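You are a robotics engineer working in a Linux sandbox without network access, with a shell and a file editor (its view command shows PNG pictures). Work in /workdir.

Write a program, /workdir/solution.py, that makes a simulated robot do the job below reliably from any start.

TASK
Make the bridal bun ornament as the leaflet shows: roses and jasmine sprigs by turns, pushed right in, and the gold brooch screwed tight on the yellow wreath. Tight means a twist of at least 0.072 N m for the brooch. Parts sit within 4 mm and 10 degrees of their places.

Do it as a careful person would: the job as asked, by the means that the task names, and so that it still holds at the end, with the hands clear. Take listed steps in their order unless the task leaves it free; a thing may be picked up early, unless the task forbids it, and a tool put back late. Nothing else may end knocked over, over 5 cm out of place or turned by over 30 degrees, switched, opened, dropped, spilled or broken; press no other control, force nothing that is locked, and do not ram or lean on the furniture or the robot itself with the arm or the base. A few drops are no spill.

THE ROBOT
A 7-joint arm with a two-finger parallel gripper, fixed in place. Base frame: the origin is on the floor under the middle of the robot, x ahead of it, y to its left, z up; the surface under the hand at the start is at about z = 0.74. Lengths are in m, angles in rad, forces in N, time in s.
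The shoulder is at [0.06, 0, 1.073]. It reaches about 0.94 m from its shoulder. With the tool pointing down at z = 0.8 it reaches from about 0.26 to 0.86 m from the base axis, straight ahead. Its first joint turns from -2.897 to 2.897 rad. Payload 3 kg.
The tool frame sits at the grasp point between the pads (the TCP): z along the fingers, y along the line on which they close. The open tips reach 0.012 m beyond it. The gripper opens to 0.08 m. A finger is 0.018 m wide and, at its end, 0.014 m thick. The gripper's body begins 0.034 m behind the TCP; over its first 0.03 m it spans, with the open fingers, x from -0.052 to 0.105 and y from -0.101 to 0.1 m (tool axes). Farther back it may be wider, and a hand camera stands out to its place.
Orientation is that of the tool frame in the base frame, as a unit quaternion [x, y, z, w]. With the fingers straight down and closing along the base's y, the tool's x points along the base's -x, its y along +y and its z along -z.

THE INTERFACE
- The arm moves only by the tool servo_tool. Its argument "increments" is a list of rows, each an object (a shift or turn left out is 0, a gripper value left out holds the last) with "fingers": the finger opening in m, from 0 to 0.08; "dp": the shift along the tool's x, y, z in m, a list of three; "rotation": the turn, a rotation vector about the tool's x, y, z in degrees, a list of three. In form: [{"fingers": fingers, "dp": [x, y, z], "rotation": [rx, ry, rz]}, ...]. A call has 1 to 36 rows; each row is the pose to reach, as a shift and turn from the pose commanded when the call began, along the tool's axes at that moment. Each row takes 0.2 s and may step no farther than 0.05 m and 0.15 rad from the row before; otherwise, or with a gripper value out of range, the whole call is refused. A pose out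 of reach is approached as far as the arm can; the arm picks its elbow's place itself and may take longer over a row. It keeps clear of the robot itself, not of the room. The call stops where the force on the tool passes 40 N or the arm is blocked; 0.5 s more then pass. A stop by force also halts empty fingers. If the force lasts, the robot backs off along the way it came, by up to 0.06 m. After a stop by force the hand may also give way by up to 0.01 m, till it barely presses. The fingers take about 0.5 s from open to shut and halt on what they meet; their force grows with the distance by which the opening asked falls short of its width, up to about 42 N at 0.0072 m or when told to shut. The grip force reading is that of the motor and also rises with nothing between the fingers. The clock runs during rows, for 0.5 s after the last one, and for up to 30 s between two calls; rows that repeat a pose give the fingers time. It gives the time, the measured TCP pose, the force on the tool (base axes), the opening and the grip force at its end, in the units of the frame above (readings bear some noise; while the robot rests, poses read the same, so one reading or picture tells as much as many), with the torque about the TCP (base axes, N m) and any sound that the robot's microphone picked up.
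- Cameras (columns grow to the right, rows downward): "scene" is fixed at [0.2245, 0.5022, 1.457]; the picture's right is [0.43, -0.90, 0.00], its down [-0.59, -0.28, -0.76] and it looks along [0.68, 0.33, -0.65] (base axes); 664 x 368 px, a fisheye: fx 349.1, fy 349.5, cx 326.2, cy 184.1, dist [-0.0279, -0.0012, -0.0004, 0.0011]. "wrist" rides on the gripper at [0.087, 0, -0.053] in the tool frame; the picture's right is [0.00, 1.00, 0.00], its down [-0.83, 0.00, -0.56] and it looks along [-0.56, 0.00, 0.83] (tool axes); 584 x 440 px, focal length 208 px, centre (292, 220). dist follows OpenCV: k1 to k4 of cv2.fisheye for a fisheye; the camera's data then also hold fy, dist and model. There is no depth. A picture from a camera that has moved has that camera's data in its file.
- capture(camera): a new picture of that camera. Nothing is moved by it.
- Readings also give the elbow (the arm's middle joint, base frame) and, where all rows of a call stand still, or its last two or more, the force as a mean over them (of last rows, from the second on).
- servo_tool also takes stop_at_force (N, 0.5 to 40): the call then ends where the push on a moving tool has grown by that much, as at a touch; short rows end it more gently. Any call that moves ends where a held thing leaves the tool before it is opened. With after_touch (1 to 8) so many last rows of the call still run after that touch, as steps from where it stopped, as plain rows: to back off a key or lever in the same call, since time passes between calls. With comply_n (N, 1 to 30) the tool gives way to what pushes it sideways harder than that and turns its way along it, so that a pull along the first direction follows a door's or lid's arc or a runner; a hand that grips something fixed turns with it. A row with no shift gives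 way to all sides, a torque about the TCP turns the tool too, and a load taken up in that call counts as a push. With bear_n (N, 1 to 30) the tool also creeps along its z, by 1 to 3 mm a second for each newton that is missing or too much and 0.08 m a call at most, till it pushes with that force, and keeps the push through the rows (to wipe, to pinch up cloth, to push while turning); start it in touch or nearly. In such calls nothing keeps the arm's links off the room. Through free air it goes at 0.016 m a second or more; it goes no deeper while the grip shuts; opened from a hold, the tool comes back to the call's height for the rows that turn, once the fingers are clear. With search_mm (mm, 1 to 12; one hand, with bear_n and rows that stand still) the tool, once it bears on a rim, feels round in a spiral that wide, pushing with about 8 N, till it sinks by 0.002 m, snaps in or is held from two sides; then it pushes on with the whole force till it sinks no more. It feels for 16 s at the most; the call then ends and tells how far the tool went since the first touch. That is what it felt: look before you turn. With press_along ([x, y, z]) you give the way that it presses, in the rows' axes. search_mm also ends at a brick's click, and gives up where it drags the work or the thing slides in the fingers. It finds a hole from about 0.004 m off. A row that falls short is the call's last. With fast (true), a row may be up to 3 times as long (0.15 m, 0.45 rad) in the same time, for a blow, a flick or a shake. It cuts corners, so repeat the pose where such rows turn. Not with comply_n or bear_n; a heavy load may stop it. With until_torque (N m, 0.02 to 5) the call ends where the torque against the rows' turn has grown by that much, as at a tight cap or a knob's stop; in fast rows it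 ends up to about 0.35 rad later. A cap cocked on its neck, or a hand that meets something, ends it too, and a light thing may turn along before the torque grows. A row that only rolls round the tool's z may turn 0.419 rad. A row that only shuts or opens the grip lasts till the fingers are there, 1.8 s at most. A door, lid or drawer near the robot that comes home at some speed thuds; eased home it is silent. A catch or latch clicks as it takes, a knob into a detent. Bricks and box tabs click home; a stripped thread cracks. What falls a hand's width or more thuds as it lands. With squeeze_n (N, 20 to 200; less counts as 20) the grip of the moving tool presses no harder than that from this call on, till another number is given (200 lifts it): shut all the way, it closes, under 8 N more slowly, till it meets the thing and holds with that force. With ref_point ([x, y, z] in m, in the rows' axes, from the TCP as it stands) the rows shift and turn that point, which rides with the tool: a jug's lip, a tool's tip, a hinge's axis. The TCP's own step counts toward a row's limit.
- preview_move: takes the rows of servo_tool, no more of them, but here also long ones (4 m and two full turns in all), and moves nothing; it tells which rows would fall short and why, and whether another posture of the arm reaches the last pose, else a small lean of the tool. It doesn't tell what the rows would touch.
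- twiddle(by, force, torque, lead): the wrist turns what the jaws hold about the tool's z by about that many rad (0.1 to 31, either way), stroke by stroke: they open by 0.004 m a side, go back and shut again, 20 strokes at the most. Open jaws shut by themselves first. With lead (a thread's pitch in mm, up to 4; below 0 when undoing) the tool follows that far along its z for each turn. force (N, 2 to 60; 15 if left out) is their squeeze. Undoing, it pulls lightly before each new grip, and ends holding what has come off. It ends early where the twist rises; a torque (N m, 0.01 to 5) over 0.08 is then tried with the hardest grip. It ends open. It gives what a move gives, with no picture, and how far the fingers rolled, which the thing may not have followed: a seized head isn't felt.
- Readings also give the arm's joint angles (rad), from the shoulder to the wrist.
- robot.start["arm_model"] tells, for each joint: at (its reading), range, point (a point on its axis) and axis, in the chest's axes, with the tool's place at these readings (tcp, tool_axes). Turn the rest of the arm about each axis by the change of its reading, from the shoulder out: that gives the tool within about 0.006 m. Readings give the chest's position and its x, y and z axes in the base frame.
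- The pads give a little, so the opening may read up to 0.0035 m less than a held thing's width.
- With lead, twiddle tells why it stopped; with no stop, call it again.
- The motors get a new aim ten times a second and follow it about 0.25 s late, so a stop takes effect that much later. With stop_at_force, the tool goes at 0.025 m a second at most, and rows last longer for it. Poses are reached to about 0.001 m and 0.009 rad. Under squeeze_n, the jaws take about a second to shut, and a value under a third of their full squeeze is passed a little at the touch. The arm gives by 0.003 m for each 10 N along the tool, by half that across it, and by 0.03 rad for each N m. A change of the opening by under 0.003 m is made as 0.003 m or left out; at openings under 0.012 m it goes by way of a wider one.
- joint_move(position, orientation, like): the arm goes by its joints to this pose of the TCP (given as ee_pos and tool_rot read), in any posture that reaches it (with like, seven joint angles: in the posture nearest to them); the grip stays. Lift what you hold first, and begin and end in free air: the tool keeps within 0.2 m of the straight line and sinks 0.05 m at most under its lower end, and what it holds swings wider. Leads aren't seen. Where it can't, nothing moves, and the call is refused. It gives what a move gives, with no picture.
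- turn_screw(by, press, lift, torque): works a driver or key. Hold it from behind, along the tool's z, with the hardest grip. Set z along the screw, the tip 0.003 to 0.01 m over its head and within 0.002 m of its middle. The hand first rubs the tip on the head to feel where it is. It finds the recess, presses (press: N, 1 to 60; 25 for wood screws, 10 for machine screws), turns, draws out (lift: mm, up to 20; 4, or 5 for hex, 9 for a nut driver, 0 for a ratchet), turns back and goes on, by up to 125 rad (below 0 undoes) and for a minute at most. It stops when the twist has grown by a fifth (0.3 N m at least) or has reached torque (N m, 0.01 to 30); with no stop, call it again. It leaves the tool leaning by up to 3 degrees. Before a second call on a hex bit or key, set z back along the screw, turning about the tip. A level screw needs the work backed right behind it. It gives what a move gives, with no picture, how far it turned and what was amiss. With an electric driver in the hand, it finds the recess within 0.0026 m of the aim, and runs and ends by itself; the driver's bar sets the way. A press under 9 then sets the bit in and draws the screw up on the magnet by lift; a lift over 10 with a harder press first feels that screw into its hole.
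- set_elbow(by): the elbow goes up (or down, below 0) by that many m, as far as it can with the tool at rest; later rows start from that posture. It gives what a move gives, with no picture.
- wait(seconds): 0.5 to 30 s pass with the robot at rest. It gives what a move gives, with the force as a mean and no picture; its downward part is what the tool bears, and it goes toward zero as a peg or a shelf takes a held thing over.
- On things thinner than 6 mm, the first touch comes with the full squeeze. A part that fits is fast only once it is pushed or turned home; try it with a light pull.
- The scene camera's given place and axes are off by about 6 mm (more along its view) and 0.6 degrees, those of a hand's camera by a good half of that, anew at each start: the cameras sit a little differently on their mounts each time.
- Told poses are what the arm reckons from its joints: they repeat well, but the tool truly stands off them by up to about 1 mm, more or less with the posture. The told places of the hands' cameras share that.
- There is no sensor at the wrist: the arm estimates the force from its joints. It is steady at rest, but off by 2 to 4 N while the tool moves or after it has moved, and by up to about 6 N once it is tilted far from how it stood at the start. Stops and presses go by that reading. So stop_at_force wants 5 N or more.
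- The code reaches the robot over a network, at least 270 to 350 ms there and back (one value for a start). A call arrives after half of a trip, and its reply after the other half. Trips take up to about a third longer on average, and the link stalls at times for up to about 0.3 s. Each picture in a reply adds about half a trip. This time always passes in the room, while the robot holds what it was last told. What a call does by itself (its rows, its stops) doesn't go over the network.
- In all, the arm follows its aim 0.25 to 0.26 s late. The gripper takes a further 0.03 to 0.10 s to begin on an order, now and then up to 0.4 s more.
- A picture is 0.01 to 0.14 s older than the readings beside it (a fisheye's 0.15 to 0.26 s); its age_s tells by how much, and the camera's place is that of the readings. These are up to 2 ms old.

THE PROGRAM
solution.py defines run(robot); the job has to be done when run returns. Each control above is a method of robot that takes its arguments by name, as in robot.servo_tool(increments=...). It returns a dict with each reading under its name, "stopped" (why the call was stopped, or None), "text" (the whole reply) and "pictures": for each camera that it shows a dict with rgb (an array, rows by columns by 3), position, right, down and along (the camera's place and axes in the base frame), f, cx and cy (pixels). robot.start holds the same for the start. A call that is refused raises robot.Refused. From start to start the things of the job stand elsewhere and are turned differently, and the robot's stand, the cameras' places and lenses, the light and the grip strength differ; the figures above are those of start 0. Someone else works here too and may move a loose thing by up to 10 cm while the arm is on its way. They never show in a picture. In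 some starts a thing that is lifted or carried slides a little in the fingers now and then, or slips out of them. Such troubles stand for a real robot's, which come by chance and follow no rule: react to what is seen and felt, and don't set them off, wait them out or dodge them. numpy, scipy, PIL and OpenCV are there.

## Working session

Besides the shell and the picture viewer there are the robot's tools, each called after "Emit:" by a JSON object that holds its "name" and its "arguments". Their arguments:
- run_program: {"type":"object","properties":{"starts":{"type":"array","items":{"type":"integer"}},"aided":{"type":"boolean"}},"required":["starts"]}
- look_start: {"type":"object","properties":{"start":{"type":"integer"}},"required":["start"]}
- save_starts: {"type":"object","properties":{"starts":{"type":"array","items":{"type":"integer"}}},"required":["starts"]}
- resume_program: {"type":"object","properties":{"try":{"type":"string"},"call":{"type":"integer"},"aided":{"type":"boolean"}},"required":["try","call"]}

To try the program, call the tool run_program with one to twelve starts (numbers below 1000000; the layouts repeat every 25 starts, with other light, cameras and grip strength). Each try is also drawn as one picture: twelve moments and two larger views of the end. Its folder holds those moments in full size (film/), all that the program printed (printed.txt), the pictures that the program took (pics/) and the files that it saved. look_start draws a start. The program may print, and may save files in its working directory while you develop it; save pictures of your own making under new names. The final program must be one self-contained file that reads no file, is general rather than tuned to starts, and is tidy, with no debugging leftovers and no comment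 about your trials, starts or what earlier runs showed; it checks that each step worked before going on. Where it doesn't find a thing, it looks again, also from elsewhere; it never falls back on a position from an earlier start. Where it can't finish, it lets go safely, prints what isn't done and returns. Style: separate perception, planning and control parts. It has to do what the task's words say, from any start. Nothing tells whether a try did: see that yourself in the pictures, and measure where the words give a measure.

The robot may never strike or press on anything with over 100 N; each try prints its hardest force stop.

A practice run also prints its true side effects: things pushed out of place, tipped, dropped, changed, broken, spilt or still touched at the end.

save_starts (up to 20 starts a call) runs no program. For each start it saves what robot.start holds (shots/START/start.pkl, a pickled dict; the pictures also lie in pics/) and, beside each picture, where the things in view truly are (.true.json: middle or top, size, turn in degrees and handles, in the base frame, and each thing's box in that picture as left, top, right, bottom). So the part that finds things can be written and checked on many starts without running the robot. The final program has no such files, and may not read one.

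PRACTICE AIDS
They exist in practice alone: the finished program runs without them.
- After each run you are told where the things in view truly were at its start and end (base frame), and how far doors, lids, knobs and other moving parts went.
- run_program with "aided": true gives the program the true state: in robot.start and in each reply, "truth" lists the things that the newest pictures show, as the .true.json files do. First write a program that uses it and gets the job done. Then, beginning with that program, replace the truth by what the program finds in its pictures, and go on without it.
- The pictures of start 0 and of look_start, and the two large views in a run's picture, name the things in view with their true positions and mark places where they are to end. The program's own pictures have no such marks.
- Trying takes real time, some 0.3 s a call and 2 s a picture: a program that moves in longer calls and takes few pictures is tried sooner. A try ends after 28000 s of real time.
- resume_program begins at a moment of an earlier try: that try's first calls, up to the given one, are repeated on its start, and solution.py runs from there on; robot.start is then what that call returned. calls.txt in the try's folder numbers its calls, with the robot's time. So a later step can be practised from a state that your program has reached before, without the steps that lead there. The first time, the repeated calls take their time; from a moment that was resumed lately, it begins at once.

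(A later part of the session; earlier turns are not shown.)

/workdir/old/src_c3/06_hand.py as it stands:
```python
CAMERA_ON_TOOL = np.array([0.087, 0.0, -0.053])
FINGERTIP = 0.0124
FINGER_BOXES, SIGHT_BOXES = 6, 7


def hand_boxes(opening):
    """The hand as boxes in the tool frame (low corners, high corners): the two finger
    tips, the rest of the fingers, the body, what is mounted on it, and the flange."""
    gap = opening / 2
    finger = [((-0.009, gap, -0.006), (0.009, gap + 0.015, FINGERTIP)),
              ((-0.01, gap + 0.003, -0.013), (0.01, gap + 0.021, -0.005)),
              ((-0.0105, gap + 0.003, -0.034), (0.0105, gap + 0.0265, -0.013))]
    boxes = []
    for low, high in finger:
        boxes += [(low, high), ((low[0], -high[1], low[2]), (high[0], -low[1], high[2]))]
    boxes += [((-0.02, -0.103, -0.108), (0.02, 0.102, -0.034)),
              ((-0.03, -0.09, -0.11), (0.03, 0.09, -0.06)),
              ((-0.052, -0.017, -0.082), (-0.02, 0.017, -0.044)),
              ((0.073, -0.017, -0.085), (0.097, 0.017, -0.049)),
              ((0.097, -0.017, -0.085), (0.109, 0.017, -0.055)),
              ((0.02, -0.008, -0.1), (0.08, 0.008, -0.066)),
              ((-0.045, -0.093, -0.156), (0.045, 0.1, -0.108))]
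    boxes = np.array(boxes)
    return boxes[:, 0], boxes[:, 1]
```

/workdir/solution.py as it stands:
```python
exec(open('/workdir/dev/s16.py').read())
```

```bash
cd /workdir; cat src/00_head.py src/03_const.py src/30_rig.py
```

```text
"""Makes the bridal bun ornament: five roses and five jasmine sprigs by turns in the
bun's eyelets, then the wreath on the post, then the brooch screwed down on it.

The file has four parts: geometry, perception (wrist camera only), planning and control.
"""
from contextlib import suppress
from dataclasses import dataclass, field, replace
from functools import cached_property, lru_cache
from itertools import product

import cv2
import numpy as np
from scipy import ndimage
from scipy.optimize import least_squares
from scipy.spatial import KDTree
from scipy.spatial.distance import cdist
from scipy.spatial.transform import Rotation

# =============================================================================
# The parts' measures (m). The board frame lies in the middle of the board's top face,
# x along the board and y away from the robot. A pin's places count along its axis from
# the middle of the head, towards the bloom.
# =============================================================================

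TABLE_Z = 0.74
BOARD_HALF = np.array([0.32, 0.115])
BOARD_THICK = 0.012

HOLDERS = np.array([(side * x, y, 0.026) for side in (-1, 1) for x, y in
                    ((0.135, -0.075), (0.135, 0.0), (0.135, 0.075), (0.2, -0.04), (0.2, 0.04))])
HOLDER_RADIUS, HOLDER_BORE = 0.009, 0.0024
STANDS = np.array([(-0.275, 0.0, 0.008), (0.27, 0.0, 0.008)])

BUN_ON_BOARD = np.array([0.0, 0.01, 0.0])
EYELET_RING, EYELET_HEIGHT, EYELET_RIM = 0.0448, 0.0567, 0.00575
EYELET_LEAN = np.radians(25.0)
PLATE_HEIGHT, PLATE_RADIUS, POST_HEIGHT = 0.063, 0.011, 0.082

LEAFLET_WIDTH, LEAFLET_LENGTH, LEAFLET_LEAN = 0.42, 0.282, np.radians(20.0)

HEAD_RADIUS, HEAD_TOP, CALYX_FOOT, PIN_TIP = 0.0135, 0.01, -0.018, -0.042
PIN_KINDS, SEATED_HEIGHT = ("rose", "jasmine"), 0.018

# The seats of each kind, in the leaflet's order: the eyelets by their numbers, then the post.
SEATS = {"rose": (0, 2, 4, 6, 8), "jasmine": (1, 3, 5, 7, 9), "wreath": ("wreath",), "brooch": ("brooch",)}
SEATED_TOPS = {"wreath": 0.075, "brooch": 0.092}

# The convex pieces of each kind of pin: their tint and outline as (place, radius).
STALK = (("stalk", ((PIN_TIP, 0.0005), (-0.04, 0.0013), (-0.037, 0.002), (CALYX_FOOT, 0.002))),
         ("stalk", ((CALYX_FOOT, 0.005), (-0.013, 0.0056))),
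         ("stalk", ((-0.013, 0.0056), (-0.009, 0.0072))))
OUTLINES = {
    "rose": STALK + (("red", ((-0.009, 0.007), (-0.0065, 0.01), (-0.003, 0.0122),
                              (0.005, 0.0135), (0.008, 0.0103), (HEAD_TOP, 0.0068))),),
    "jasmine": STALK + (("white", ((-0.0055, 0.0078), (-0.0038, 0.0108), (0.0005, 0.013),
                                   (0.003, 0.0118), (0.0085, 0.0066), (0.0102, 0.0015))),),
}

# Rings of balls that fill each kind of part: (place, the ring's radius, the balls' radius, count).
PIN_BULK = ((0.0, 0.0038, 0.0102, 6), (-0.014, 0.0, 0.0065, 1), (-0.022, 0.0, 0.003, 1),
            (-0.028, 0.0, 0.003, 1), (-0.034, 0.0, 0.003, 1), (-0.04, 0.0, 0.002, 1))
BULK = {"rose": PIN_BULK, "jasmine": PIN_BULK,
        "wreath": ((-0.008, 0.023, 0.0065, 16), (-0.008, 0.013, 0.005, 10), (-0.005, 0.004, 0.006, 6)),
        "brooch": ((-0.009, 0.007, 0.0105, 8),)}

# The wreath's and the brooch's face as rings of colour: (weight, tint, inner and outer radius),
# and the round edges on their tops: (radius, colour weights that make the inside the brighter).
FACES = {"wreath": ((1.5, "yellow", 0.018, 0.026), (-1.5, "yellow", 0.0, 0.012),
                    (0.5, "white", 0.004, 0.009)),
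         "brooch": ((0.8, "red", 0.0, 0.006), (0.9, "white", 0.009, 0.014))}
TOP_EDGES = {"wreath": ((0.009, (0.3, 0.3, 0.3)), (0.0033, (-0.3, -0.3, -0.3))),
             "brooch": ((0.008, (0.5, -1.0, 0.0)),)}


# =============================================================================
# Control
# =============================================================================

MAX_ROWS, WIDE_OPEN = 34, 0.08
TOUCH, HOLDING_FORCE = 6.0, 0.5
MAX_STEPS, MAX_SETBACKS = 130, 35

# A part counts as right home under this height. Till then it is pressed, each time with more force
# (N) and aiming farther beyond its home (m).
RIGHT_HOME, PRESSES = 0.0018, ((11.0, 0.001), (18.0, 0.002), (28.0, 0.003))

# The brooch runs freely for this angle (rad) at a pitch of 1 mm. From there on it is turned in short
# twists under a press (N) that holds the bun still, till so many in a row end at this torque (N m).
FREE_RUN, SHORT_TWIST, BEARING, FIRM_TWISTS, TIGHT = 35.0, 0.35, 9.0, 4, 0.22


class Setback(Exception):
    """A step did not work out; the job looks again and tries anew."""


class Rig:
    """The robot's moves and readings, and how it holds what it holds."""

    def __init__(self, robot):
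        self.robot, self.arm, self.camera = robot, Arm(robot.start), Camera()
        self.grip = None
        self.note(robot.start)

    @property
    def held(self):
        return self.grip and self.grip.held

    def note(self, reply):
        self.pose = frame(Rotation.from_quat(reply["tool_rot"]).as_matrix(), reply["ee_pos"])
        self.joints = np.array(reply["joint angles"])
        self.opening, self.squeeze = float(reply["grip_width"]), float(reply["grip_force"])
        self.stopped = reply.get("stopped") or ""

    def call(self, control, **arguments):
        try:
            self.note(getattr(self.robot, control)(**arguments))
        except self.robot.Refused as refusal:
            raise Setback(f"{control} was refused: {refusal}") from refusal

    def view(self):
        return View(self.robot.capture(camera="wrist")["pictures"]["wrist"], self.camera, self.pose, self.opening)

    def apart(self, poses):
        """How far the tool is from each pose, a turn of 0.1 rad counting as 0.01 m."""
        steps = np.linalg.inv(self.pose) @ poses
        return np.maximum(norm(steps[..., :3, 3]), 0.1 * norm(rotvec_of(steps[..., :3, :3])))

    def follow(self, poses, fingers=None, **options):
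        """Runs the poses as rows; tells whether it got through without a stop. A light grip
        can read as lost when it isn't, so that stop is looked into before it counts."""
        for _ in range(len(poses) + 4):
            steps = np.linalg.inv(self.pose) @ poses[:MAX_ROWS]
            steps = np.concatenate([line(np.eye(4), steps[0], 0.048), steps[1:]])
            rows = [{"dp": step[:3, 3].tolist(),
                     "rotation": np.degrees(rotvec_of(step[:3, :3])).tolist(),
                     **({} if fingers is None else {"fingers": float(fingers)})} for step in steps]
            self.call("servo_tool", increments=rows, **options)
            if "left the tool" in self.stopped:
                self.check_hold()
                poses = poses[min(self.apart(poses[:MAX_ROWS]).argmin() + 1, len(poses) - 1):]
            elif self.stopped or self.apart(poses[:MAX_ROWS][-1]) > 0.015:
                return False
            elif len(poses) <= MAX_ROWS:
                return True
            else:
                poses = poses[MAX_ROWS:]
        return False

    def slide(self, pose, step=0.008, **options):
        """Goes straight to a pose, by `step` a row."""
        return self.follow(line(self.pose, pose, step), **options)

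    def feel_to(self, pose, step=0.0025):
        """Goes slowly to a pose and tells how far short of it the hand met something. The force
        reading wanders, so a stop counts only if it comes again at the same place."""
        short = np.inf
        while not self.slide(pose, step, stop_at_force=TOUCH):
            back = self.pose[:3, 3] - pose[:3, 3]
            short, before = norm(back), short
            if short < 0.002 or short > before - 0.002:
                return short
            self.slide(shifted(self.pose, 0.003 * unit(back)))
        return 0.0

    def push_to(self, pose, force):
        """Pushes on to a pose, unless the force grows by more than given; as the arm gives, it
        has to aim anew a few times."""
        way = unit(pose[:3, 3] - self.pose[:3, 3])
        for _ in range(3):
            if not self.slide(pose, 0.002, stop_at_force=force) or (pose - self.pose)[:3, 3] @ way < 0.001:
                return

    def set_fingers(self, opening):
        self.call("servo_tool", increments=[{"fingers": float(opening)}])

    def feels_hold(self):
        """Whether the fingers press on something; on a soft part they go slack for moments."""
        for _ in range(3):
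            if self.squeeze > HOLDING_FORCE:
                break
            self.call("wait", seconds=0.5)
        return self.squeeze > HOLDING_FORCE

    def shut_on(self, grip):
        """Shuts the fingers on a part, a second time if they stay slack."""
        for _ in range(2):
            self.set_fingers(grip.pinch)
            if self.feels_hold():
                return
            self.set_fingers(grip.opening)
        raise Setback(f"the fingers miss the {grip.held.kind}")

    def check_hold(self):
        """Makes sure, by the grip's force or else by sight, that the part is still held."""
        if self.grip and not (self.feels_hold() or shows_colour(self.pinched(self.view()), self.held.moved(self.pose))):
            kind, self.grip = self.held.kind, None
            raise Setback(f"the {kind} is not in the fingers")

    def twist(self):
        """One short, pressing twist about the tool's axis; tells whether it came up hard."""
        angles = np.degrees(SHORT_TWIST) * np.array([0.0, 0.0, 0.2, 0.4, 0.6, 0.8, 1.0])
        self.call("servo_tool", increments=[{"rotation": [0.0, 0.0, float(angle)]} for angle in angles],
                  bear_n=BEARING, until_torque=TIGHT)
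        return "torque" in self.stopped

    def ease_off(self, opening):
        """Ends a press, then opens the fingers."""
        self.call("servo_tool", increments=[{}] * 5, bear_n=1.0)
        self.set_fingers(opening)

    def wind_back(self, spot):
        """Rolls the upright tool back over a spot as far as its last joint allows."""
        angles = np.linspace(0.0, self.joints[6] - self.arm.low[6] - 0.7, 40)
        self.follow(frame(turn(np.outer(angles, UP)) @ self.pose[:3, :3], spot))

    def pinched(self, view):
        return PinchedView(view, min(self.opening / self.grip.width, 1.0))

    def raise_elbow(self):
        """Brings the elbow back up if it has drifted to the side."""
        best, _ = self.arm.postures(self.pose[None])
        heights = self.arm.chain(np.array([best[0], self.joints]))[1][:, 3, 2]
        if heights[0] - heights[1] > 0.015:
            self.call("set_elbow", by=float(heights[0] - heights[1]))

    def travel(self, goals, obstacles, opening=None):
        """Goes through free air to the first of the goals that there is a way to, and tells
        which that is. A goal is a series of poses: the arm stops at the first one, in a
        posture from which it can go on to the others."""
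        self.raise_elbow()
        widest = self.opening if opening is None else max(opening, self.opening)
        for index, goal in enumerate(goals[:10]):
            route = plan_route(self.arm, self.joints, self.pose, goal[0], obstacles, widest, self.held)
            if route is not None and track(self.arm, route[1], goal, obstacles) is not None:
                if not self.follow(route[0], opening):
                    raise Setback("the arm was held up on its way")
                return index
        raise Setback("there is no free way")
```

```bash
cd /workdir; cat src/40_job.py
```

```text
class Scout:
    """Takes the camera round, and keeps what is known: the bench, the loose parts, the seats
    that are taken with the height of the part over its home, and how many parts have been searched for in vain."""

    def __init__(self, rig):
        self.rig, self.bench, self.calibrated = rig, None, False
        self.loose, self.taken, self.lost = [], {}, 0

    def parts(self, without=None):
        return ([part for part in self.loose if part is not without]
                + [seated_part(self.bench, seat).raised(height)
                   for seat, height in self.taken.items() if seat != without])

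    def obstacles(self, without=None):
        return obstacles_at(self.bench, self.parts(without))

    def missing(self):
        """How many parts are neither known to lie somewhere, nor seated, nor held."""
        kinds = [part.kind for part in (*self.parts(), self.rig.held) if part]
        return sum(max(len(seats) - kinds.count(kind), 0) for kind, seats in SEATS.items())

    def look(self, target, eye, yaw, obstacles=None):
        """A view of the target from about that eye and yaw."""
        rig, obstacles = self.rig, obstacles or self.obstacles()
        opening = WIDE_OPEN if rig.grip is None else None
        poses = vantages(rig.arm, obstacles, target, eye, yaw, opening or rig.opening, rig.held)
        rig.travel(poses[:, None], obstacles, opening)
        return rig.view()

    def tour(self, stops):
        """Views from those of the stops that can be reached. A stop is (target, eye, yaw in
        degrees) in the board's frame."""
        board, views = self.bench.board, []
        facing = np.arctan2(board[1, 0], board[0, 0])
        for target, eye, yaw in stops:
            with suppress(Setback):
                views.append(self.look(carry(board, target), carry(board, eye), facing + np.radians(yaw)))
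        if len(views) < 2:
            raise Setback("the camera cannot be taken round")
        return views

    def close_ups(self, target, yaw=None):
        """Two near views of a spot, from either side."""
        yaw = yaw_and_lean(self.rig.pose[:3, :3])[0] if yaw is None else yaw
        eye = target + 0.14 * UP - 0.04 * heading(yaw)
        eyes = sorted((eye + side * heading(yaw + np.pi / 2) for side in (-0.05, 0.05)),
                      key=lambda eye: norm(eye - carry(self.rig.pose, CAMERA_ON_TOOL)))
        return [self.look(target, eye, yaw) for eye in eyes]

    def overlook(self, spot):
        bearing = self.rig.arm.bearing(spot)
        return self.look(spot, spot + 0.38 * UP - 0.15 * heading(bearing), bearing,
                         None if self.bench else unknown_room())

    def seek_board(self):
        """Follows what shows of the board, or else looks round, till one view holds all of it."""
        view = self.rig.view()
        ahead = self.rig.arm.bearing(self.rig.pose[:3, 3])
        for swing in (0.0, 0.7, -0.7, 1.4, -1.4):
            for _ in range(3):
                board, whole = find_board(view)
                if whole:
                    return board, view
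                if board is None or norm(board[:2, 3]) > 0.95:
                    break
                view = self.overlook(board[:3, 3])
            view = self.overlook(0.6 * heading(ahead + swing) + TABLE_Z * UP)
        raise Setback("the board is not to be seen")

    def map_bench(self):
        """Finds the board, calibrates the camera on it and maps all that lies round it."""
        board, overview = self.seek_board()
        self.rig.camera.learn_colours(overview, board)
        self.bench = survey_bench([overview], board, find_bun([overview], board, board[:3, :3]))
        views = [overview, *self.tour(FRONT_STOPS + BUN_STOPS + BACK_STOPS)]
        frames = calibrate(self.rig.camera, views, board, find_bun(views, board, board[:3, :3]))
        if frames is None:
            raise Setback("the views of the board do not agree")
        self.bench, self.calibrated = survey_bench(views, *frames), True
        self.loose = find_parts(views, self.bench)

    def place_bun(self, views, guess):
        """Places the bun anew near a guess: by the blooms in it, and more finely by its free
        eyelets or by what is on its post. Tells whether the views show it there."""
        pins = [seated_part(replace(self.bench, bun=guess), seat).raised(height)
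                for seat, height in self.taken.items() if seat not in SEATED_TOPS]
        rough = fit_blooms(views, guess, pins) if len(pins) > 6 else None
        guess = guess if rough is None else rough
        bun = refit(guess, lambda pose, reach: [mark for view in views
                                                for mark in bun_marks(view, pose, reach, self.taken)], 2)
        if bun is None:
            top = "brooch" if "brooch" in self.taken else "wreath"
            disc_seen = fit_disc(views, Part(top, carry(guess, SEATED_TOPS[top] * UP), UP))
            bun = shifted(guess, (disc_seen.centre - guess[:3, 3]) * [1, 1, 0]) if disc_seen else rough
        if bun is not None:
            self.bench = replace(self.bench, bun=bun)
        return bun is not None

    def survey(self):
        """Looks over the whole bench and places the board, the bun and all parts anew."""
        for _ in range(2):
            views = self.tour(SURVEY_STOPS)
            board = refit(self.bench.board, lambda pose, reach: [mark for view in views
                                                                 for mark in holder_marks(view, pose, reach)], 8)
            if board is not None:
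                break
            self.bench = replace(self.bench, board=self.seek_board()[0])
        else:
            raise Setback("the board cannot be placed")
        self.bench = replace(self.bench, board=board)
        if not (self.place_bun(views, self.bench.bun)
                or self.place_bun(views, find_bun(views, board, self.bench.bun[:3, :3], self.taken))):
            raise Setback("the bun cannot be placed")
        self.loose = []
        self.gather(views)
        if self.missing() > self.lost:
            self.gather(self.check_seats(), BUN_LEVELS)
        if self.missing() > self.lost:
            self.gather(views + self.tour(WIDER_STOPS))
        self.lost = self.missing()

    def gather(self, views, heights=TABLE_LEVELS):
        self.loose += find_parts(views, self.bench, self.parts(), heights)

    def inspect(self, part, yaw):
        """Places a part and its neighbours anew from close by, and gives the part."""
        views = self.close_ups(part.centre, yaw)
        near = [other for other in self.loose if norm(other.centre - part.centre) < 0.075
                and all(view.shows(other.balls[:, :3]).all() for view in views)]
        found = {}
        for old in dict.fromkeys([part, *near]):
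            self.loose.remove(old)
            found[old] = find_again(views, self.bench, old, self.parts())
            self.loose += [found[old]] if found[old] else []
        if self.missing():
            self.gather(views)
        if found[part] is None:
            raise Setback(f"the {part.kind} is not where it was")
        return found[part]

    def sight_bun(self, yaw=None):
        """Places the bun anew from close by, and gives the views."""
        views = self.close_ups(carry(self.bench.bun, PLATE_HEIGHT * UP), yaw)
        if not self.place_bun(views, self.bench.bun):
            self.lost = -1
            raise Setback("the bun is not where it was")
        return views

    def check_seats(self):
        """Measures how far in each seated part is. A seat counts as free again if not even the
        colour of its part shows there, from a second side either. Gives the views."""
        unseen, yaw, shown = list(self.taken), None, set()
        for _ in range(2):
            views = self.sight_bun(yaw)
            for seat in list(unseen):
                home = seated_part(self.bench, seat)
                covered = seat == "wreath" and "brooch" in self.taken
                seen = home if covered else find_seated(views, self.bench, home, self.parts(seat))
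                if seen is not None:
                    self.taken[seat] = seen.height_over(home)
                    unseen.remove(seat)
                elif all(shows_colour(view, home.raised(self.taken[seat])) for view in views):
                    shown.add(seat)
            if not unseen:
                break
            yaw = yaw_and_lean(self.rig.pose[:3, :3])[0] - np.copysign(1.2, self.rig.arm.roll(self.rig.pose))
        for seat in set(unseen) - shown:
            del self.taken[seat]
        return views


class Job:
    """The steps of the job."""

    def __init__(self, robot):
        self.rig = Rig(robot)
        self.scout = Scout(self.rig)
        self.pick = None
        self.tried, self.judged, self.finished = [], [], []
        self.tight = False

    def free_seats(self, kind):
        return [seat for seat in SEATS[kind] if seat not in self.scout.taken]

    def unfinished_seats(self):
        """The taken seats whose part isn't right home."""
        return [seat for seat, height in self.scout.taken.items()
                if height > RIGHT_HOME or (seat == "brooch" and not self.tight)]

    def resting_places(self, kind):
        """Where a part can be laid down and stays easy to grip once all pins are in."""
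        scout = self.scout
        pins = [seated_part(scout.bench, seat) for seat in range(10)]
        return resting_places(self.rig.arm, obstacles_at(scout.bench, scout.parts() + pins), scout.bench, kind)

    def plan(self, parts, seats):
        """The picks for the easiest of the parts; makeshift grips only come in where no square
        one is good, and a pick like one that has failed comes late."""
        arm, scout = self.rig.arm, self.scout
        places, plans = self.resting_places(parts[0].kind), []
        for picks_of in (square_picks, makeshift_picks) if parts[0].kind in PIN_KINDS else (square_picks,):
            for part in parts:
                obstacles = scout.obstacles(part)
                picks = [replace(pick, cost=pick.cost + RETRY_COST * likeness(pick.pose, self.tried))
                         for pick in picks_of(arm, obstacles, part)]
                plans += with_sequels(arm, obstacles, scout.bench, picks, seats, places)
                plans.sort(key=lambda pick: pick.cost)
                if plans and (picks_of is makeshift_picks or plans[0].cost < RETRY_COST):
                    break
            if plans and plans[0].cost < GOOD_COST:
                break
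            parts = [plans[0].part] if plans else parts
        return [pick for pick in plans if pick.part is plans[0].part][:16]

    def go_to(self, options):
        """Goes to where the last straight move of the best reachable pick or placing begins;
        empty fingers are set for it first."""
        rig = self.rig
        if not options:
            raise Setback("there is no room for the hand")
        options = in_order(rig.arm, rig.pose, options, self.tried)
        if rig.grip is None:
            rig.set_fingers(options[0].opening)
            options = [option for option in options if option.opening == options[0].opening]
        try:
            options = [options[rig.travel([option.way() for option in options], self.scout.obstacles())]]
        finally:
            self.tried.append(options[0].pose)
        return options[0]

    def take(self, picks):
        """Grips a part and lifts it."""
        rig, scout = self.rig, self.scout
        self.pick = pick = self.go_to(picks)
        seen = glimpse(rig.view(), scout.bench, pick.part, scout.parts(pick.part))
        if seen is None or norm(seen.centre - pick.part.centre) > 0.003:
            raise Setback(f"the {pick.part.kind} has moved")
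        try:
            if rig.feel_to(pick.pose) > 0.004:
                raise Setback("the hand met something on its way down")
            rig.shut_on(pick.grip)
            held = pick.part.moved(np.linalg.inv(rig.pose))
            held.centre[1] = pick.grip.held.centre[1]
            rig.grip = replace(pick.grip, held=held)
        finally:
            rig.slide(pick.way()[0])
        rig.check_hold()
        scout.loose.remove(pick.part)

    def sight_held(self):
        """Measures how the part lies in the fingers, and gives the view."""
        rig, scout = self.rig, self.scout
        rig.check_hold()
        view, expected = rig.pinched(rig.view()), rig.held.moved(rig.pose)
        seen = glimpse(view, scout.bench, expected, scout.parts())
        if seen is None or norm(seen.centre - expected.centre) > 0.005 or seen.axis @ expected.axis < np.cos(0.17):
            raise Setback(f"the {expected.kind} has slid in the fingers")
        rig.grip.held = seen.moved(np.linalg.inv(rig.pose))
        return view

    def let_go(self, placing):
        rig = self.rig
        rig.grip = None
        if rig.opening < placing.opening - 0.002:
            rig.set_fingers(placing.opening)
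        rig.slide(frame(rig.pose[:3, :3], placing.way()[0, :3, 3]))

    def lay_down(self):
        """Lays the held part in a clear spot, or else back where it was."""
        rig, scout = self.rig, self.scout
        try:
            placing = self.go_to(layings(rig.arm, scout.obstacles(), rig.grip, self.resting_places(rig.held.kind))[:40])
        except Setback:
            if rig.grip is None:
                raise
            placing = self.go_to([self.pick.undone()])
        rig.feel_to(placing.pose, 0.003)
        scout.loose.append(placing.part)
        self.let_go(placing)

    def bring_home(self, placing):
        """Takes the held part into its seat and tells how far over its home it may still be. A
        pin that fits tightly slides back in the light grip; it is left standing in its eyelet."""
        rig, scout, how = self.rig, self.scout, HANDLING[placing.part.kind]
        home, before = seated_part(scout.bench, placing.seat), self.sight_held()
        placing.pose = aligned(placing.pose, rig.held, placing.part)
        try:
            rig.feel_to(aligned(placing.pose, rig.held, home.raised(how.engaged + 0.008)), 0.004)
            rig.feel_to(aligned(placing.pose, rig.held, home.raised(how.probe)), 0.002)
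            if home.kind in PIN_KINDS:
                slid = slide_between(before, rig.pinched(rig.view()), rig.held, scout.bench, scout.parts())
            else:
                slid = self.sight_held() and 0.0
            height = np.inf if slid is None else rig.held.moved(rig.pose).height_over(home) + slid
            if height > how.engaged:
                raise Setback(f"the {home.kind} does not go in")
        except Setback:
            rig.slide(placing.way()[0], 0.004)
            raise
        if how.probe > placing.part.height_over(home) + 0.001 and slid < 0.0023:
            rig.feel_to(placing.pose, 0.002)
        return height

    def run_down(self):
        """Spins the brooch down the free part of its thread."""
        self.rig.grip = None
        for _ in range(2):
            self.rig.call("twiddle", by=FREE_RUN / 2, force=15, torque=0.06, lead=1.0)
            if "twist" in self.rig.stopped:
                break

    def screw_tight(self):
        """Turns the brooch, which stands between the open fingers, on till it is tight."""
        rig, how, firm = self.rig, HANDLING["brooch"], 0
        height = rig.pose[2, 3]
        for _ in range(10):
            rig.wind_back([*rig.pose[:2, 3], height])
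            rig.set_fingers(how.pinch)
            if not rig.feels_hold():
                rig.set_fingers(how.release)
                break
            for _ in range(int((rig.arm.high[6] - 0.3 - rig.joints[6]) / SHORT_TWIST)):
                firm = firm + 1 if rig.twist() else 0
                self.tight = firm == FIRM_TWISTS
                if self.tight:
                    break
            rig.ease_off(how.release)
            if self.tight:
                break

    def fit(self, seats):
        """Sets the held part in one of the seats, if it is held well enough for that."""
        rig, scout = self.rig, self.scout
        placings = seatings(rig.arm, scout.obstacles(), scout.bench, rig.grip, seats)
        if placings:
            best = in_order(rig.arm, rig.pose, placings, self.tried)[0]
            scout.sight_bun(yaw_and_lean(best.pose[:3, :3])[0])
            placing = self.go_to(seatings(rig.arm, scout.obstacles(), scout.bench, rig.grip, seats))
            scout.taken[placing.seat] = self.bring_home(placing)
            self.tried, self.finished = [], [seat for seat in self.finished if seat != placing.seat]
            if placing.seat == "brooch":
                self.run_down()
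                self.screw_tight()
            self.let_go(placing)
            if placing.part.kind not in PIN_KINDS:
                scout.check_seats()

    def finish(self, seat):
        """Pushes a seated part right in with the fingertips, harder each time that it is needed,
        or screws the brooch on further; then looks how it sits."""
        rig, scout = self.rig, self.scout
        home = seated_part(scout.bench, seat)
        placing = self.go_to(finishings(rig.arm, scout.obstacles(seat), home, scout.taken[seat]))
        force, beyond = PRESSES[self.finished.count(seat)]
        self.finished.append(seat)
        if seat == "brooch":
            rig.feel_to(placing.pose)
            self.screw_tight()
        else:
            rig.push_to(shifted(placing.pose, -beyond * home.axis), force)
        scout.taken[seat] = 0.0
        self.let_go(placing)
        scout.check_seats()

    def advance(self, parts, seats):
        """Takes the easiest of the parts and, if the grip allows, sets it in one of the seats.
        Tells whether any of them can be gripped."""
        picks = self.plan(parts, seats) if parts else []
        if picks:
            part = self.scout.inspect(picks[0].part, yaw_and_lean(picks[0].pose[:3, :3])[0])
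            self.take(self.plan([part], seats))
            self.fit(seats)
        return bool(picks)

    def clear_round_bun(self):
        """Takes up a part that the pins would hem in; tells whether there was one."""
        scout = self.scout
        for part in list(scout.loose):
            if all(norm(part.centre - spot) > 0.01 for spot in self.judged):
                seats = self.free_seats("rose") if part.kind == "rose" else ()
                moved = hemmed_in(self.rig.arm, scout.bench, part) and self.advance([part], seats)
                self.judged.append(part.centre)
                if moved:
                    return True
        return False

    def add_part(self):
        """Takes up the next part in the leaflet's order, or else a pin that lies in its way;
        tells whether there was one."""
        scout = self.scout
        for kind in filter(self.free_seats, SEATS):
            wanted = [part for part in scout.loose if part.kind == kind]
            in_the_way = [pin for pin in scout.loose if pin.kind in PIN_KINDS and pin.kind != kind
                          and any(norm(pin.centre - part.centre) < 0.06 for part in wanted)]
            if kind == "brooch" and "wreath" not in scout.taken:
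                break
            if self.advance(wanted, self.free_seats(kind)) or self.advance(in_the_way, ()):
                return True
        return False

    def step(self):
        """Does the next thing that is to be done; tells whether there was one."""
        scout = self.scout
        unfinished = [seat for seat in self.unfinished_seats() if self.finished.count(seat) < len(PRESSES)]
        if not scout.calibrated:
            scout.map_bench()
        elif scout.missing() > scout.lost:
            scout.survey()
        elif self.rig.grip:
            self.lay_down()
        elif unfinished:
            self.finish(unfinished[0])
        else:
            return self.clear_round_bun() or self.add_part()
        return True

    def work(self):
        setbacks = 0
        for _ in range(MAX_STEPS):
            try:
                if not self.step():
                    break
            except Setback as setback:
                print(f"Trying again: {setback}.")
                setbacks += 1
                if setbacks > MAX_SETBACKS:
                    break

    def leave(self):
        """Lays down what is still held, takes the hand clear and tells what isn't done."""
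        rig, scout = self.rig, self.scout
        with suppress(Setback):
            if rig.grip:
                self.lay_down()
            if scout.bench:
                scout.overlook(scout.bench.bun[:3, 3])
        undone = [f"{len(self.free_seats(kind))} x {kind} not fitted" for kind in filter(self.free_seats, SEATS)]
        undone += [f"a {seated_part(scout.bench, seat).kind} not right home" for seat in self.unfinished_seats()]
        print(f"Not done: {', '.join(undone)}." if undone else "The ornament is finished.")


def run(robot):
    job = Job(robot)
    job.work()
    job.leave()
```

```bash
cd /workdir; echo "exec(open('/workdir/dev/rt.py').read())" > solution.py; cat src/20_arm.py src/24_grasp.py src/06_hand.py
```

```text
# =============================================================================
# Planning
# =============================================================================

FAR, ROUTE_ROOM, CRUISE_Z, STRAIGHT_ELBOW = 0.04, 0.014, 1.1, 0.47
STATE_SCALE = np.array([1.0, 1.0, 1.0, 0.15, 0.15, 0.15, 0.0])
CLEAR_SIGHT = np.radians(20.0)
HOVER, PICK_ROOM = 0.045, (0.0005, 0.004)
RETRY_COST, REGRIP_COST, GOOD_COST = 2.0, 3.0, 5.5
ROLLS, FINE_ROLLS = np.radians(np.arange(0, 360, 10)), np.radians(np.arange(0, 360, 5))
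SLANTS = np.radians([*range(-170, 181, 10), 35, 45, 55])

# The bounds of a makeshift grip: the tool's yaw, its pitch and its cant, and where the pin's head
# lies across and along the fingers.
MAKESHIFT_BOUNDS = np.array([(-4.0, -0.8, -0.38, -0.005, 0.004), (4.0, 1.0, 0.38, 0.005, 0.017)])

# Where the camera stops to survey the bench, in the board's frame: (target, eye, yaw in degrees).
FRONT_STOPS = [((x, -0.03, 0), (0.9 * x, -0.14, 0.25), 90) for x in (0.28, -0.28)]
BUN_STOPS = [((0, 0, 0.03), eye, yaw) for eye, yaw in (
    ((-0.02, -0.01, 0.22), 20), ((0, -0.14, 0.2), 90), ((0.07, -0.02, 0.22), 175),
    ((0.02, 0.03, 0.24), 265))]
BACK_STOPS = [((x, 0.01, 0), (x, 0.04, 0.27), 255) for x in (-0.24, 0.26)]
SURVEY_STOPS = [FRONT_STOPS[0], ((0, -0.03, 0), (0, -0.14, 0.25), 90), FRONT_STOPS[1],
                BACK_STOPS[0], BUN_STOPS[3], BACK_STOPS[1]]
WIDER_STOPS = [((x, y, 0), (0.9 * x, y - 0.06, 0.22), yaw) for x, y, yaw in (
    (0.44, 0.08, 200), (0.44, -0.08, 150), (0.14, -0.1, 120), (-0.14, -0.1, 120), (-0.42, -0.08, 130),
    (-0.38, 0.08, 140), (-0.12, 0.1, 230), (0.12, 0.1, 230))]


@dataclass(frozen=True)
class Handling:
    """How a kind of part is handled. Where there is a choice, each option ends with its cost."""
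    width: float      # between the fingers
    pinch: float      # the opening that holds it without harm
    depths: tuple     # of its middle between the fingers
    openings: tuple   # of the fingers before they grip
    layings: tuple    # how far its axis may rise (degrees) as it is laid down, and its height then
    hover: float      # the height over its seat from which it goes straight in
    engaged: float    # the height under which the seat guides it
    probe: float      # the height at which that is checked
    shortfalls: tuple  # how far short of its seat it is let go
    release: float    # the opening that lets it go there
    room: tuple       # the least and the ample room for the hand there


PIN_HANDLING = Handling(
    width=0.027, pinch=0.023, depths=((0.004, 0.0), (0.0065, 0.25), (0.009, 1.2)),
    openings=((0.037, 0.0), (0.032, 0.5)),
    layings=((0, 0.015, 0.1), (15, 0.0155, 0.0), (-10, 0.0155, 0.3), (-20, 0.0155, 1.5), (30, 0.023, 1.0),
             (50, 0.034, 3.0), (-48, 0.015, 4.0), (-90, 0.012, 6.0)),
    hover=0.045, engaged=0.0233, probe=0.0165, shortfalls=((0.003, 0.0), (0.008, 0.5), (0.012, 1.2)),
    release=0.032, room=(0.002, 0.007))
HANDLING = {
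    "rose": PIN_HANDLING,
    "jasmine": PIN_HANDLING,
    "wreath": Handling(
        width=0.057, pinch=0.046, depths=((0.004, 0.0),), openings=((0.07, 0.0), (0.063, 0.5)),
        layings=((90, 0.014, 0.0),), hover=0.05, engaged=0.0175, probe=0.014, shortfalls=((0.014, 0.0),),
        release=0.0595, room=(-0.004, 0.002)),
    "brooch": Handling(
        width=0.0315, pinch=0.028, depths=((0.002, 0.0),), openings=((0.045, 0.0), (0.038, 0.5)),
        layings=((90, 0.021, 0.0),), hover=0.035, engaged=0.0095, probe=0.004, shortfalls=((0.004, 0.0),),
        release=0.048, room=(0.0, 0.007))}


class Arm:
    """The arm's kinematics, for many postures at once."""

    def __init__(self, start):
        model = start["arm_model"]
        chest = frame(np.transpose(start["chest axes"]), start["chest position"])
        self.reading = np.array(model["at"])
        self.low, self.high = np.transpose(model["range"])
        self.low[3] = max(self.low[3], STRAIGHT_ELBOW)
        self.points = carry(chest, model["point"])
        self.axes = unit(np.array(model["axis"]) @ chest[:3, :3].T)
        tool_axes = Rotation.from_matrix(np.transpose(model["tool_axes"])).as_matrix()
        self.tool = chest @ frame(tool_axes, model["tcp"])
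        self.shoulder = self.points[0]

    def chain(self, joints):
        """The tool's poses, and a point on each joint's axis with that axis."""
        pose = np.tile(np.eye(4), (len(joints), 1, 1))
        points, axes = [], []
        for point, axis, angles in zip(self.points, self.axes, (joints - self.reading).T):
            points.append(pose[:, :3, :3] @ point + pose[:, :3, 3])
            axes.append(pose[:, :3, :3] @ axis)
            rotation = turn(np.outer(angles, axis))
            pose = pose @ frame(rotation, point - rotation @ point)
        return pose @ self.tool, np.stack(points, 1), np.stack(axes, 1)

    def solve(self, poses, joints, steps, mobility=np.ones(7)):
        """Postures near the given ones that reach the poses, and by how far they miss."""
        for step in range(steps + 1):
            tool, points, axes = self.chain(joints)
            error = np.hstack([poses[:, :3, 3] - tool[:, :3, 3],
                               0.2 * rotvec_of(poses[:, :3, :3] @ tool[:, :3, :3].swapaxes(1, 2))])
            if step < steps:
                effect = np.concatenate([np.cross(axes, tool[:, None, :3, 3] - points), 0.2 * axes], 2)
                moving = effect * mobility[:, None]
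                gram = effect.swapaxes(1, 2) @ moving + 2e-5 * np.eye(6)
                change = (moving @ np.linalg.solve(gram, error[..., None]))[..., 0]
                joints = joints + change / np.maximum(1.0, np.abs(change).max(1, keepdims=True) / 0.4)
        return joints, norm(error)

    def bearing(self, points):
        offset = points - self.shoulder
        return np.arctan2(offset[..., 1], offset[..., 0])

    def roll(self, poses):
        """The tool's yaw against the arm's bearing, within the last joint's range."""
        middle = -(self.low[6] + self.high[6]) / 2
        yaw, _ = yaw_and_lean(poses[..., :3, :3])
        return middle + wrap(yaw - self.bearing(poses[..., :3, 3]) - middle)

    def postures(self, poses):
        """For each pose the elbow-up posture and its strain; infinite if out of easy reach."""
        seed = np.tile([0.0, 0.7, 0.0, 1.6, 0.0, 0.8, 0.0], (len(poses), 1))
        seed[:, 0] = self.bearing(poses[:, :3, 3] - 0.2 * poses[:, :3, 2])
        seed[:, 6] = -self.roll(poses)
        joints, miss = self.solve(poses, seed, 14, np.array([1, 1, 0.15, 1, 0.6, 1, 0.6]))
        room = np.minimum(joints - self.low, self.high - joints).min(1)
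        strain = (ramp(-joints[:, 3], -1.0, -0.6) + ramp(-room, -0.45, -0.15)
                  + ramp(-np.abs(joints[:, 5]), -0.35, -0.1) * (0.3 + np.abs(joints[:, 4]))
                  + 0.3 * np.abs(joints[:, 4]) + np.abs(joints[:, 2]))
        easy = (miss < 0.001) & (room > 0.15) & (np.abs(joints[:, 4]) < 1.9) & (np.abs(joints[:, 2]) < 0.7)
        return joints, np.where(easy, strain, np.inf)

    def balls(self, joints):
        """The centres of balls that cover the wrist, the forearm and the elbow, and their radii."""
        tool, points, axes = self.chain(joints)
        tip, fingers = tool[:, :3, 3], tool[:, :3, 2]
        elbow, wrist, forearm, hinge = points[:, 3], points[:, 5], axes[:, 4], axes[:, 5]
        centres = [tip - 0.17 * fingers, tip - 0.21 * fingers, tip - 0.25 * fingers, wrist,
                   wrist + 0.075 * hinge, wrist - 0.075 * hinge,
                   wrist - 0.1 * forearm, wrist - 0.2 * forearm, wrist - 0.3 * forearm, elbow]
        radii = [0.047, 0.047, 0.047, 0.055, 0.056, 0.056, 0.08, 0.08, 0.07, 0.09]
        return np.stack(centres, 1), np.array(radii)




@dataclass
class Grip:
    """A way to hold a part: the part in the tool's frame, how wide it is between the fingers,
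    their opening while they hold it and beforehand, and what speaks against holding it so."""
    held: Part
    width: float
    pinch: float
    opening: float
    cost: float


@dataclass
class Placing:
    """Where a held part is let go: the part there, the tool's pose, the shift from there to
    where the last straight move begins, the fingers' opening after, and the seat if it is one."""
    part: Part
    pose: np.ndarray
    back: np.ndarray
    opening: float
    cost: float
    seat: object = None

    def way(self):
        return np.array([shifted(self.pose, share * self.back) for share in (1.0, 0.5, 0.0)])


@dataclass
class Pick:
    """A part, how it is to be gripped and the tool's pose for that."""
    part: Part
    grip: Grip
    pose: np.ndarray
    cost: float

    @property
    def opening(self):
        return self.grip.opening

    def undone(self):
        """The placing that puts the part back."""
        return Placing(self.part, self.pose, HOVER * UP, self.opening, 20.0)

    def way(self):
        return self.undone().way()


def holding_poses(held, part, rolls):
    """The tool's poses that put the held part where `part` is, one for each roll about its
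    axis; at no roll the tool stands the most upright."""
    inner = np.column_stack([*across(held.axis), held.axis])
    outer = np.column_stack([*across(part.axis), part.axis])
    rotations = outer @ turn(np.outer(np.add(rolls, np.pi), UP)) @ inner.T
    return frame(rotations, part.centre - rotations @ held.centre)


def aligned(pose, held, part):
    """The pose nearest to the given one that puts the held part where `part` is."""
    axis = pose[:3, :3] @ held.axis
    rotation = turn(unit(np.cross(axis, part.axis)) * angle_between(axis, part.axis)) @ pose[:3, :3]
    return frame(rotation, part.centre - rotation @ held.centre)


def grips_of(kind, slant):
    """The square grips of a part whose underside points `slant` off the fingers, towards the
    camera: deep and shallow ones, with more and with less room."""
    how, grips = HANDLING[kind], []
    for depth, shallow in how.depths:
        held = Part(kind, depth * UP, -turn([0.0, slant, 0.0]) @ UP)
        if np.min(held.balls[:, 2] - held.balls[:, 3]) > PALM:
            grips += [Grip(held, how.width, how.pinch, opening, shallow + narrow) for opening, narrow in how.openings]
    return grips


def square_picks(arm, obstacles, part):
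    """The square picks of a part that there is room and reach for."""
    slants = SLANTS if part.kind in PIN_KINDS else SLANTS[np.abs(SLANTS) < 0.6]
    grips, picks = [grip for slant in slants for grip in grips_of(part.kind, slant)], []
    for opening in {grip.opening for grip in grips}:
        tries = []
        for grip in (grip for grip in grips if grip.opening == opening):
            poses = holding_poses(grip.held, part, FINE_ROLLS)
            tries += [(grip, pose) for pose in poses[(poses[:, 2, 2] < -0.5) & (np.abs(poses[:, 2, 1]) < 0.36)]]
        if tries:
            poses = np.array([pose for _, pose in tries])
            costs = pose_costs(arm, obstacles, poses, (opening, grips[0].pinch), PICK_ROOM, HOVER * UP)
            costs += 4 * np.abs(poses[:, 2, 1]) + [grip.cost for grip, _ in tries]
            picks += [Pick(part, *tries[k], costs[k]) for k in ranked(costs)]
    return picks


def makeshift_poses(pin, tries):
    """The tool's poses for makeshift grips of a pin's head, and what speaks against each. A
    fingertip may push the stalk aside a little."""
    yaw, pitch, cant, offset, depth = tries.T
    rotations = tool_rotation(yaw, pitch[:, None] * heading(yaw) + cant[:, None] * heading(yaw + np.pi / 2))
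    skew = rotations[:, :, 1] @ pin.axis
    heads = np.column_stack([offset, -(HEAD_TOP + CALYX_FOOT) / 2 * skew ** 3, depth])
    poses = frame(rotations, pin.centre - (rotations @ heads[..., None])[..., 0])
    aside = -Obstacles([], pin.balls[-5:]).hand_gap(poses, 0.034)
    costs = (np.interp(depth, (0.0065, 0.009, 0.013, 0.017), (0.2, 1.2, 3.0, 7.0)) + 200 * np.abs(offset)
             + 4 * np.abs(cant) + np.minimum(6 * np.abs(skew), 3.0) + 400 * np.maximum(aside, 0))
    return poses, np.where(aside < 0.004, costs, np.inf)


def makeshift_picks(arm, obstacles, pin):
    """Picks of a pin's head from any side, by a search that homes in on what room there is."""
    how, chance = HANDLING[pin.kind], np.random.default_rng(0)
    tries = chance.uniform(*MAKESHIFT_BOUNDS, (6000, 5))
    for least, spread in ((-0.008, 0.05), (-0.004, 0.03), (-0.002, 0.02), (-0.0005, 0.01)):
        poses, doubts = makeshift_poses(pin, tries)
        costs = pose_costs(arm, obstacles, poses, (how.openings[-1][0], how.pinch), (least, 0.004), HOVER * UP)
        kept = tries[ranked(costs + 0.15 * doubts)[:250]]
        if not len(kept):
            return []
        young = chance.choice(kept, 1000) + chance.normal(0, spread, (1000, 5)) * [3, 2, 1.5, 0.04, 0.04]
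        tries = np.vstack([kept, np.clip(young, *MAKESHIFT_BOUNDS)])
    poses, doubts = makeshift_poses(pin, tries)
    picks = []
    for opening, narrow in how.openings:
        costs = pose_costs(arm, obstacles, poses, (opening, how.pinch), PICK_ROOM, HOVER * UP) + doubts + narrow
        picks += [Pick(pin, Grip(pin.moved(np.linalg.inv(poses[k])), how.width, how.pinch, opening, doubts[k]),
                       poses[k], costs[k]) for k in ranked(costs)[:40]]
    return picks


def seated_part(bench, seat):
    """The part that belongs in a seat, pushed right home."""
    if seat in SEATED_TOPS:
        return Part(seat, SEATED_TOPS[seat] * UP, UP).moved(bench.bun)
    mouths, axes = eyelets()
    return Part(PIN_KINDS[seat % 2], mouths[seat] + SEATED_HEIGHT * axes[seat], axes[seat]).moved(bench.bun)


def can_seat(grip):
    """Whether a grip holds a part squarely and pointing ahead: a pin with its stem and the
    wreath with its face in the camera's sight, and the brooch right along the tool."""
    x, y, z = -grip.held.axis
    if grip.held.kind in PIN_KINDS:
        return abs(y) < 0.2 and z > 0.3 and x > -0.25 and grip.held.centre[2] < 0.011
    return x < 0.05 and z > (0.995 if grip.held.kind == "brooch" else 0.8)


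def sight_costs(obstacles, poses, point):
    """What speaks against each pose in that something comes between the camera and a point
    of the tool's frame."""
    sight = np.linspace(point, CAMERA_ON_TOOL, 30)[3:]
    gaps = obstacles.gap(sight @ poses[:, :3, :3].swapaxes(1, 2) + poses[:, None, :3, 3]).min(1)
    return np.where(gaps > 0.0, 1.5 * ramp(-gaps, -0.01, 0.0), np.inf)


def seatings(arm, obstacles, bench, grip, seats):
    """The ways to bring a held part to one of the seats, the best first. Where the fingers
    don't fit between its neighbours, it is let go before it is home."""
    how, placings = HANDLING[grip.held.kind], []
    for seat in seats if can_seat(grip) else ():
        home = seated_part(bench, seat)
        poses = holding_poses(grip.held, home, ROLLS)
        poses = poses[poses[:, 2, 2] < -0.45]
        doubts = 1 + poses[:, 2, 2]
        if home.kind in PIN_KINDS:
            doubts += sight_costs(obstacles, shifted(poses, how.probe * home.axis), grip.held.centre)
            doubts += sight_costs(obstacles, shifted(poses, how.hover * home.axis), grip.held.at(-0.026))
        poses, doubts = poses[np.isfinite(doubts)], doubts[np.isfinite(doubts)]
        for short, cost in how.shortfalls:
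            ends, back = shifted(poses, short * home.axis), (how.hover - short) * home.axis
            costs = cost + doubts + pose_costs(arm, obstacles, ends, (how.release,), how.room, back)
            placings += [Placing(home.raised(short), ends[k], back, how.release, costs[k], seat)
                         for k in ranked(costs)[:18 // len(seats)]]
    return sorted(placings, key=lambda placing: placing.cost)


def resting_places(arm, obstacles, bench, kind):
    """Clear spots on the board where a part is easy to take up for the bun, as (cost, spot,
    the level direction that its axis should have)."""
    spots = table_grid(bench.board, 0.0)[::10, ::10].reshape(-1, 3)
    spots = spots[np.all(np.abs(local(bench.board, spots)[:, :2]) < BOARD_HALF - 0.022, axis=1)]
    grip, places = grips_of(kind, np.radians(40) if kind in PIN_KINDS else 0.0)[-2], []
    room = np.min(cdist(spots, obstacles.balls[:, :3]) - obstacles.balls[:, 3], axis=1) - grip.width / 2
    spots, room = spots[room > 0.015], room[room > 0.015]
    for way in heading(np.radians(np.arange(0, 360, 20))):
        part, pose = laid(grip.held, 0 * UP, way, *HANDLING[kind].layings[0][:2])
        costs = pose_costs(arm, obstacles, shifted(pose, spots), (grip.width + 0.023,), (0.0005, 0.004))
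        costs += ramp(-room, -0.037, -0.015)
        if kind in PIN_KINDS:
            tips = spots + part.at(PIN_TIP)
            costs[(obstacles.gap(tips) < 0.012) | (bench.floor_at(tips) < bench.board[2, 3])] = np.inf
        places += [(costs[k], spots[k], way) for k in ranked(costs)[:2]]
    return places


def laid(held, spot, way, rise, height):
    """A held part over a spot with its axis risen from the level `way`, and the tool's pose."""
    rise = np.radians(rise)
    part = Part(held.kind, spot + height * UP, unit((np.cos(rise) + 1e-4) * way + np.sin(rise) * UP))
    return part, holding_poses(held, part, [0.0])[0]


def layings(arm, obstacles, grip, places):
    """The ways to lay a held part down in one of the resting places, the best first."""
    opening = grip.width + 0.012
    placings = [Placing(*laid(grip.held, spot, way, rise, height), HOVER * UP, opening, cost + doubt)
                for (cost, spot, way), (rise, height, doubt) in product(places, HANDLING[grip.held.kind].layings)]
    placings = [placing for placing in placings if placing.pose[2, 2] < -0.5]
    if not placings:
        return []
    poses = np.array([placing.pose for placing in placings])
    costs = pose_costs(arm, obstacles, poses, (opening,), (0.001, 0.005))
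    costs += [placing.cost for placing in placings]
    return [replace(placings[k], cost=costs[k]) for k in ranked(costs)]


def likeness(pose, others):
    """How many of the other poses are much like this one."""
    steps = np.linalg.inv(pose) @ np.reshape(others, (-1, 4, 4))
    return np.sum((norm(steps[:, :3, 3]) < 0.012) & (np.trace(steps, axis1=1, axis2=2) > 3.9))


def with_sequels(arm, obstacles, bench, picks, seats, places):
    """The picks, the best first, costed with the best that can follow each: bringing the part
    to a seat, or else laying it down for a better grip in one of the places."""
    plans, sequels, best = [], {}, np.inf
    for pick in sorted(picks, key=lambda pick: pick.cost):
        key = (can_seat(pick.grip), *np.round(pick.grip.held.axis / 0.05))
        if key not in sequels and pick.cost < best + 1:
            follow, extra = seatings(arm, obstacles, bench, pick.grip, seats), 0.0
            if not follow and pick.cost + REGRIP_COST < best + 1:
                follow, extra = layings(arm, obstacles, pick.grip, places), REGRIP_COST
            sequels[key] = follow[0].cost + extra if follow else np.inf
        cost = pick.cost + sequels.get(key, np.inf)
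        if np.isfinite(cost):
            plans.append(replace(pick, cost=cost))
            best = min(best, cost)
    return sorted(plans, key=lambda pick: pick.cost)


def finishings(arm, obstacles, home, height):
    """The ways to get at a part that sits `height` over its home: with shut fingertips on a
    pin's head, with the fingertips astride the post on the wreath, and round the brooch."""
    if home.kind in PIN_KINDS:
        depth, opening, slants = FINGERTIP + HEAD_TOP, 0.0, (0, -10, 10, -20, 20, -30, 30)
    elif home.kind == "wreath":
        depth, opening, slants = FINGERTIP, 0.012, (0, -10)
    else:
        depth, opening, slants = 0.002 + height, HANDLING["brooch"].release, (0,)
    placings, back = [], (0.014 + max(height, 0.01)) * home.axis
    for slant in np.radians(slants):
        touched = Part(home.kind, (depth + 0.005 * abs(slant)) * UP, -turn([0, slant, 0]) @ UP)
        poses = holding_poses(touched, home, ROLLS)
        costs = pose_costs(arm, obstacles, poses, (opening,), (0.0, 0.007), back) + 8 * abs(slant)
        placings += [Placing(home, poses[k], back, opening, costs[k]) for k in ranked(costs)]
    return placings


def hemmed_in(arm, bench, part):
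    """Whether a loose part lies so near the bun that the pins in it will leave no good grip."""
    if norm(part.centre - bench.bun[:3, 3]) > 0.17:
        return False
    obstacles = obstacles_at(bench, [seated_part(bench, seat) for seat in range(10)])
    return all(pick.cost > REGRIP_COST for pick in square_picks(arm, obstacles, part))


def in_order(arm, pose, options, tried):
    """Picks or placings in the order of their cost, with the way there and the wrist's turn
    added; one that is like a pose already tried comes late."""
    def effort(option):
        start, end = pose_states(arm, np.array([pose, option.pose]))
        return (option.cost + 0.15 * abs(end[3] - start[3]) + 2 * norm(end[:3] - start[:3])
                + RETRY_COST * likeness(option.pose, tried))
    return sorted(options, key=effort)
CAMERA_ON_TOOL = np.array([0.087, 0.0, -0.053])
FINGERTIP, PALM = 0.0124, -0.034
FINGER_BOXES, SIGHT_BOXES = 6, 7


def hand_boxes(opening):
    """The hand as boxes in the tool frame (low corners, high corners): the two finger
    tips, the rest of the fingers, the body, what is mounted on it, and the flange."""
    gap = opening / 2
    finger = [((-0.009, gap, -0.006), (0.009, gap + 0.015, FINGERTIP)),
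              ((-0.01, gap + 0.003, -0.013), (0.01, gap + 0.021, -0.005)),
              ((-0.0105, gap + 0.003, -0.034), (0.0105, gap + 0.0265, -0.013))]
    boxes = []
    for low, high in finger:
        boxes += [(low, high), ((low[0], -high[1], low[2]), (high[0], -low[1], high[2]))]
    boxes += [((-0.02, -0.103, -0.108), (0.02, 0.102, -0.034)),
              ((-0.03, -0.09, -0.11), (0.03, 0.09, -0.06)),
              ((-0.052, -0.017, -0.082), (-0.02, 0.017, -0.044)),
              ((0.073, -0.017, -0.085), (0.097, 0.017, -0.049)),
              ((0.097, -0.017, -0.085), (0.109, 0.017, -0.055)),
              ((0.02, -0.008, -0.1), (0.08, 0.008, -0.066)),
              ((-0.045, -0.093, -0.156), (0.045, 0.1, -0.108))]
    boxes = np.array(boxes)
    return boxes[:, 0], boxes[:, 1]
```

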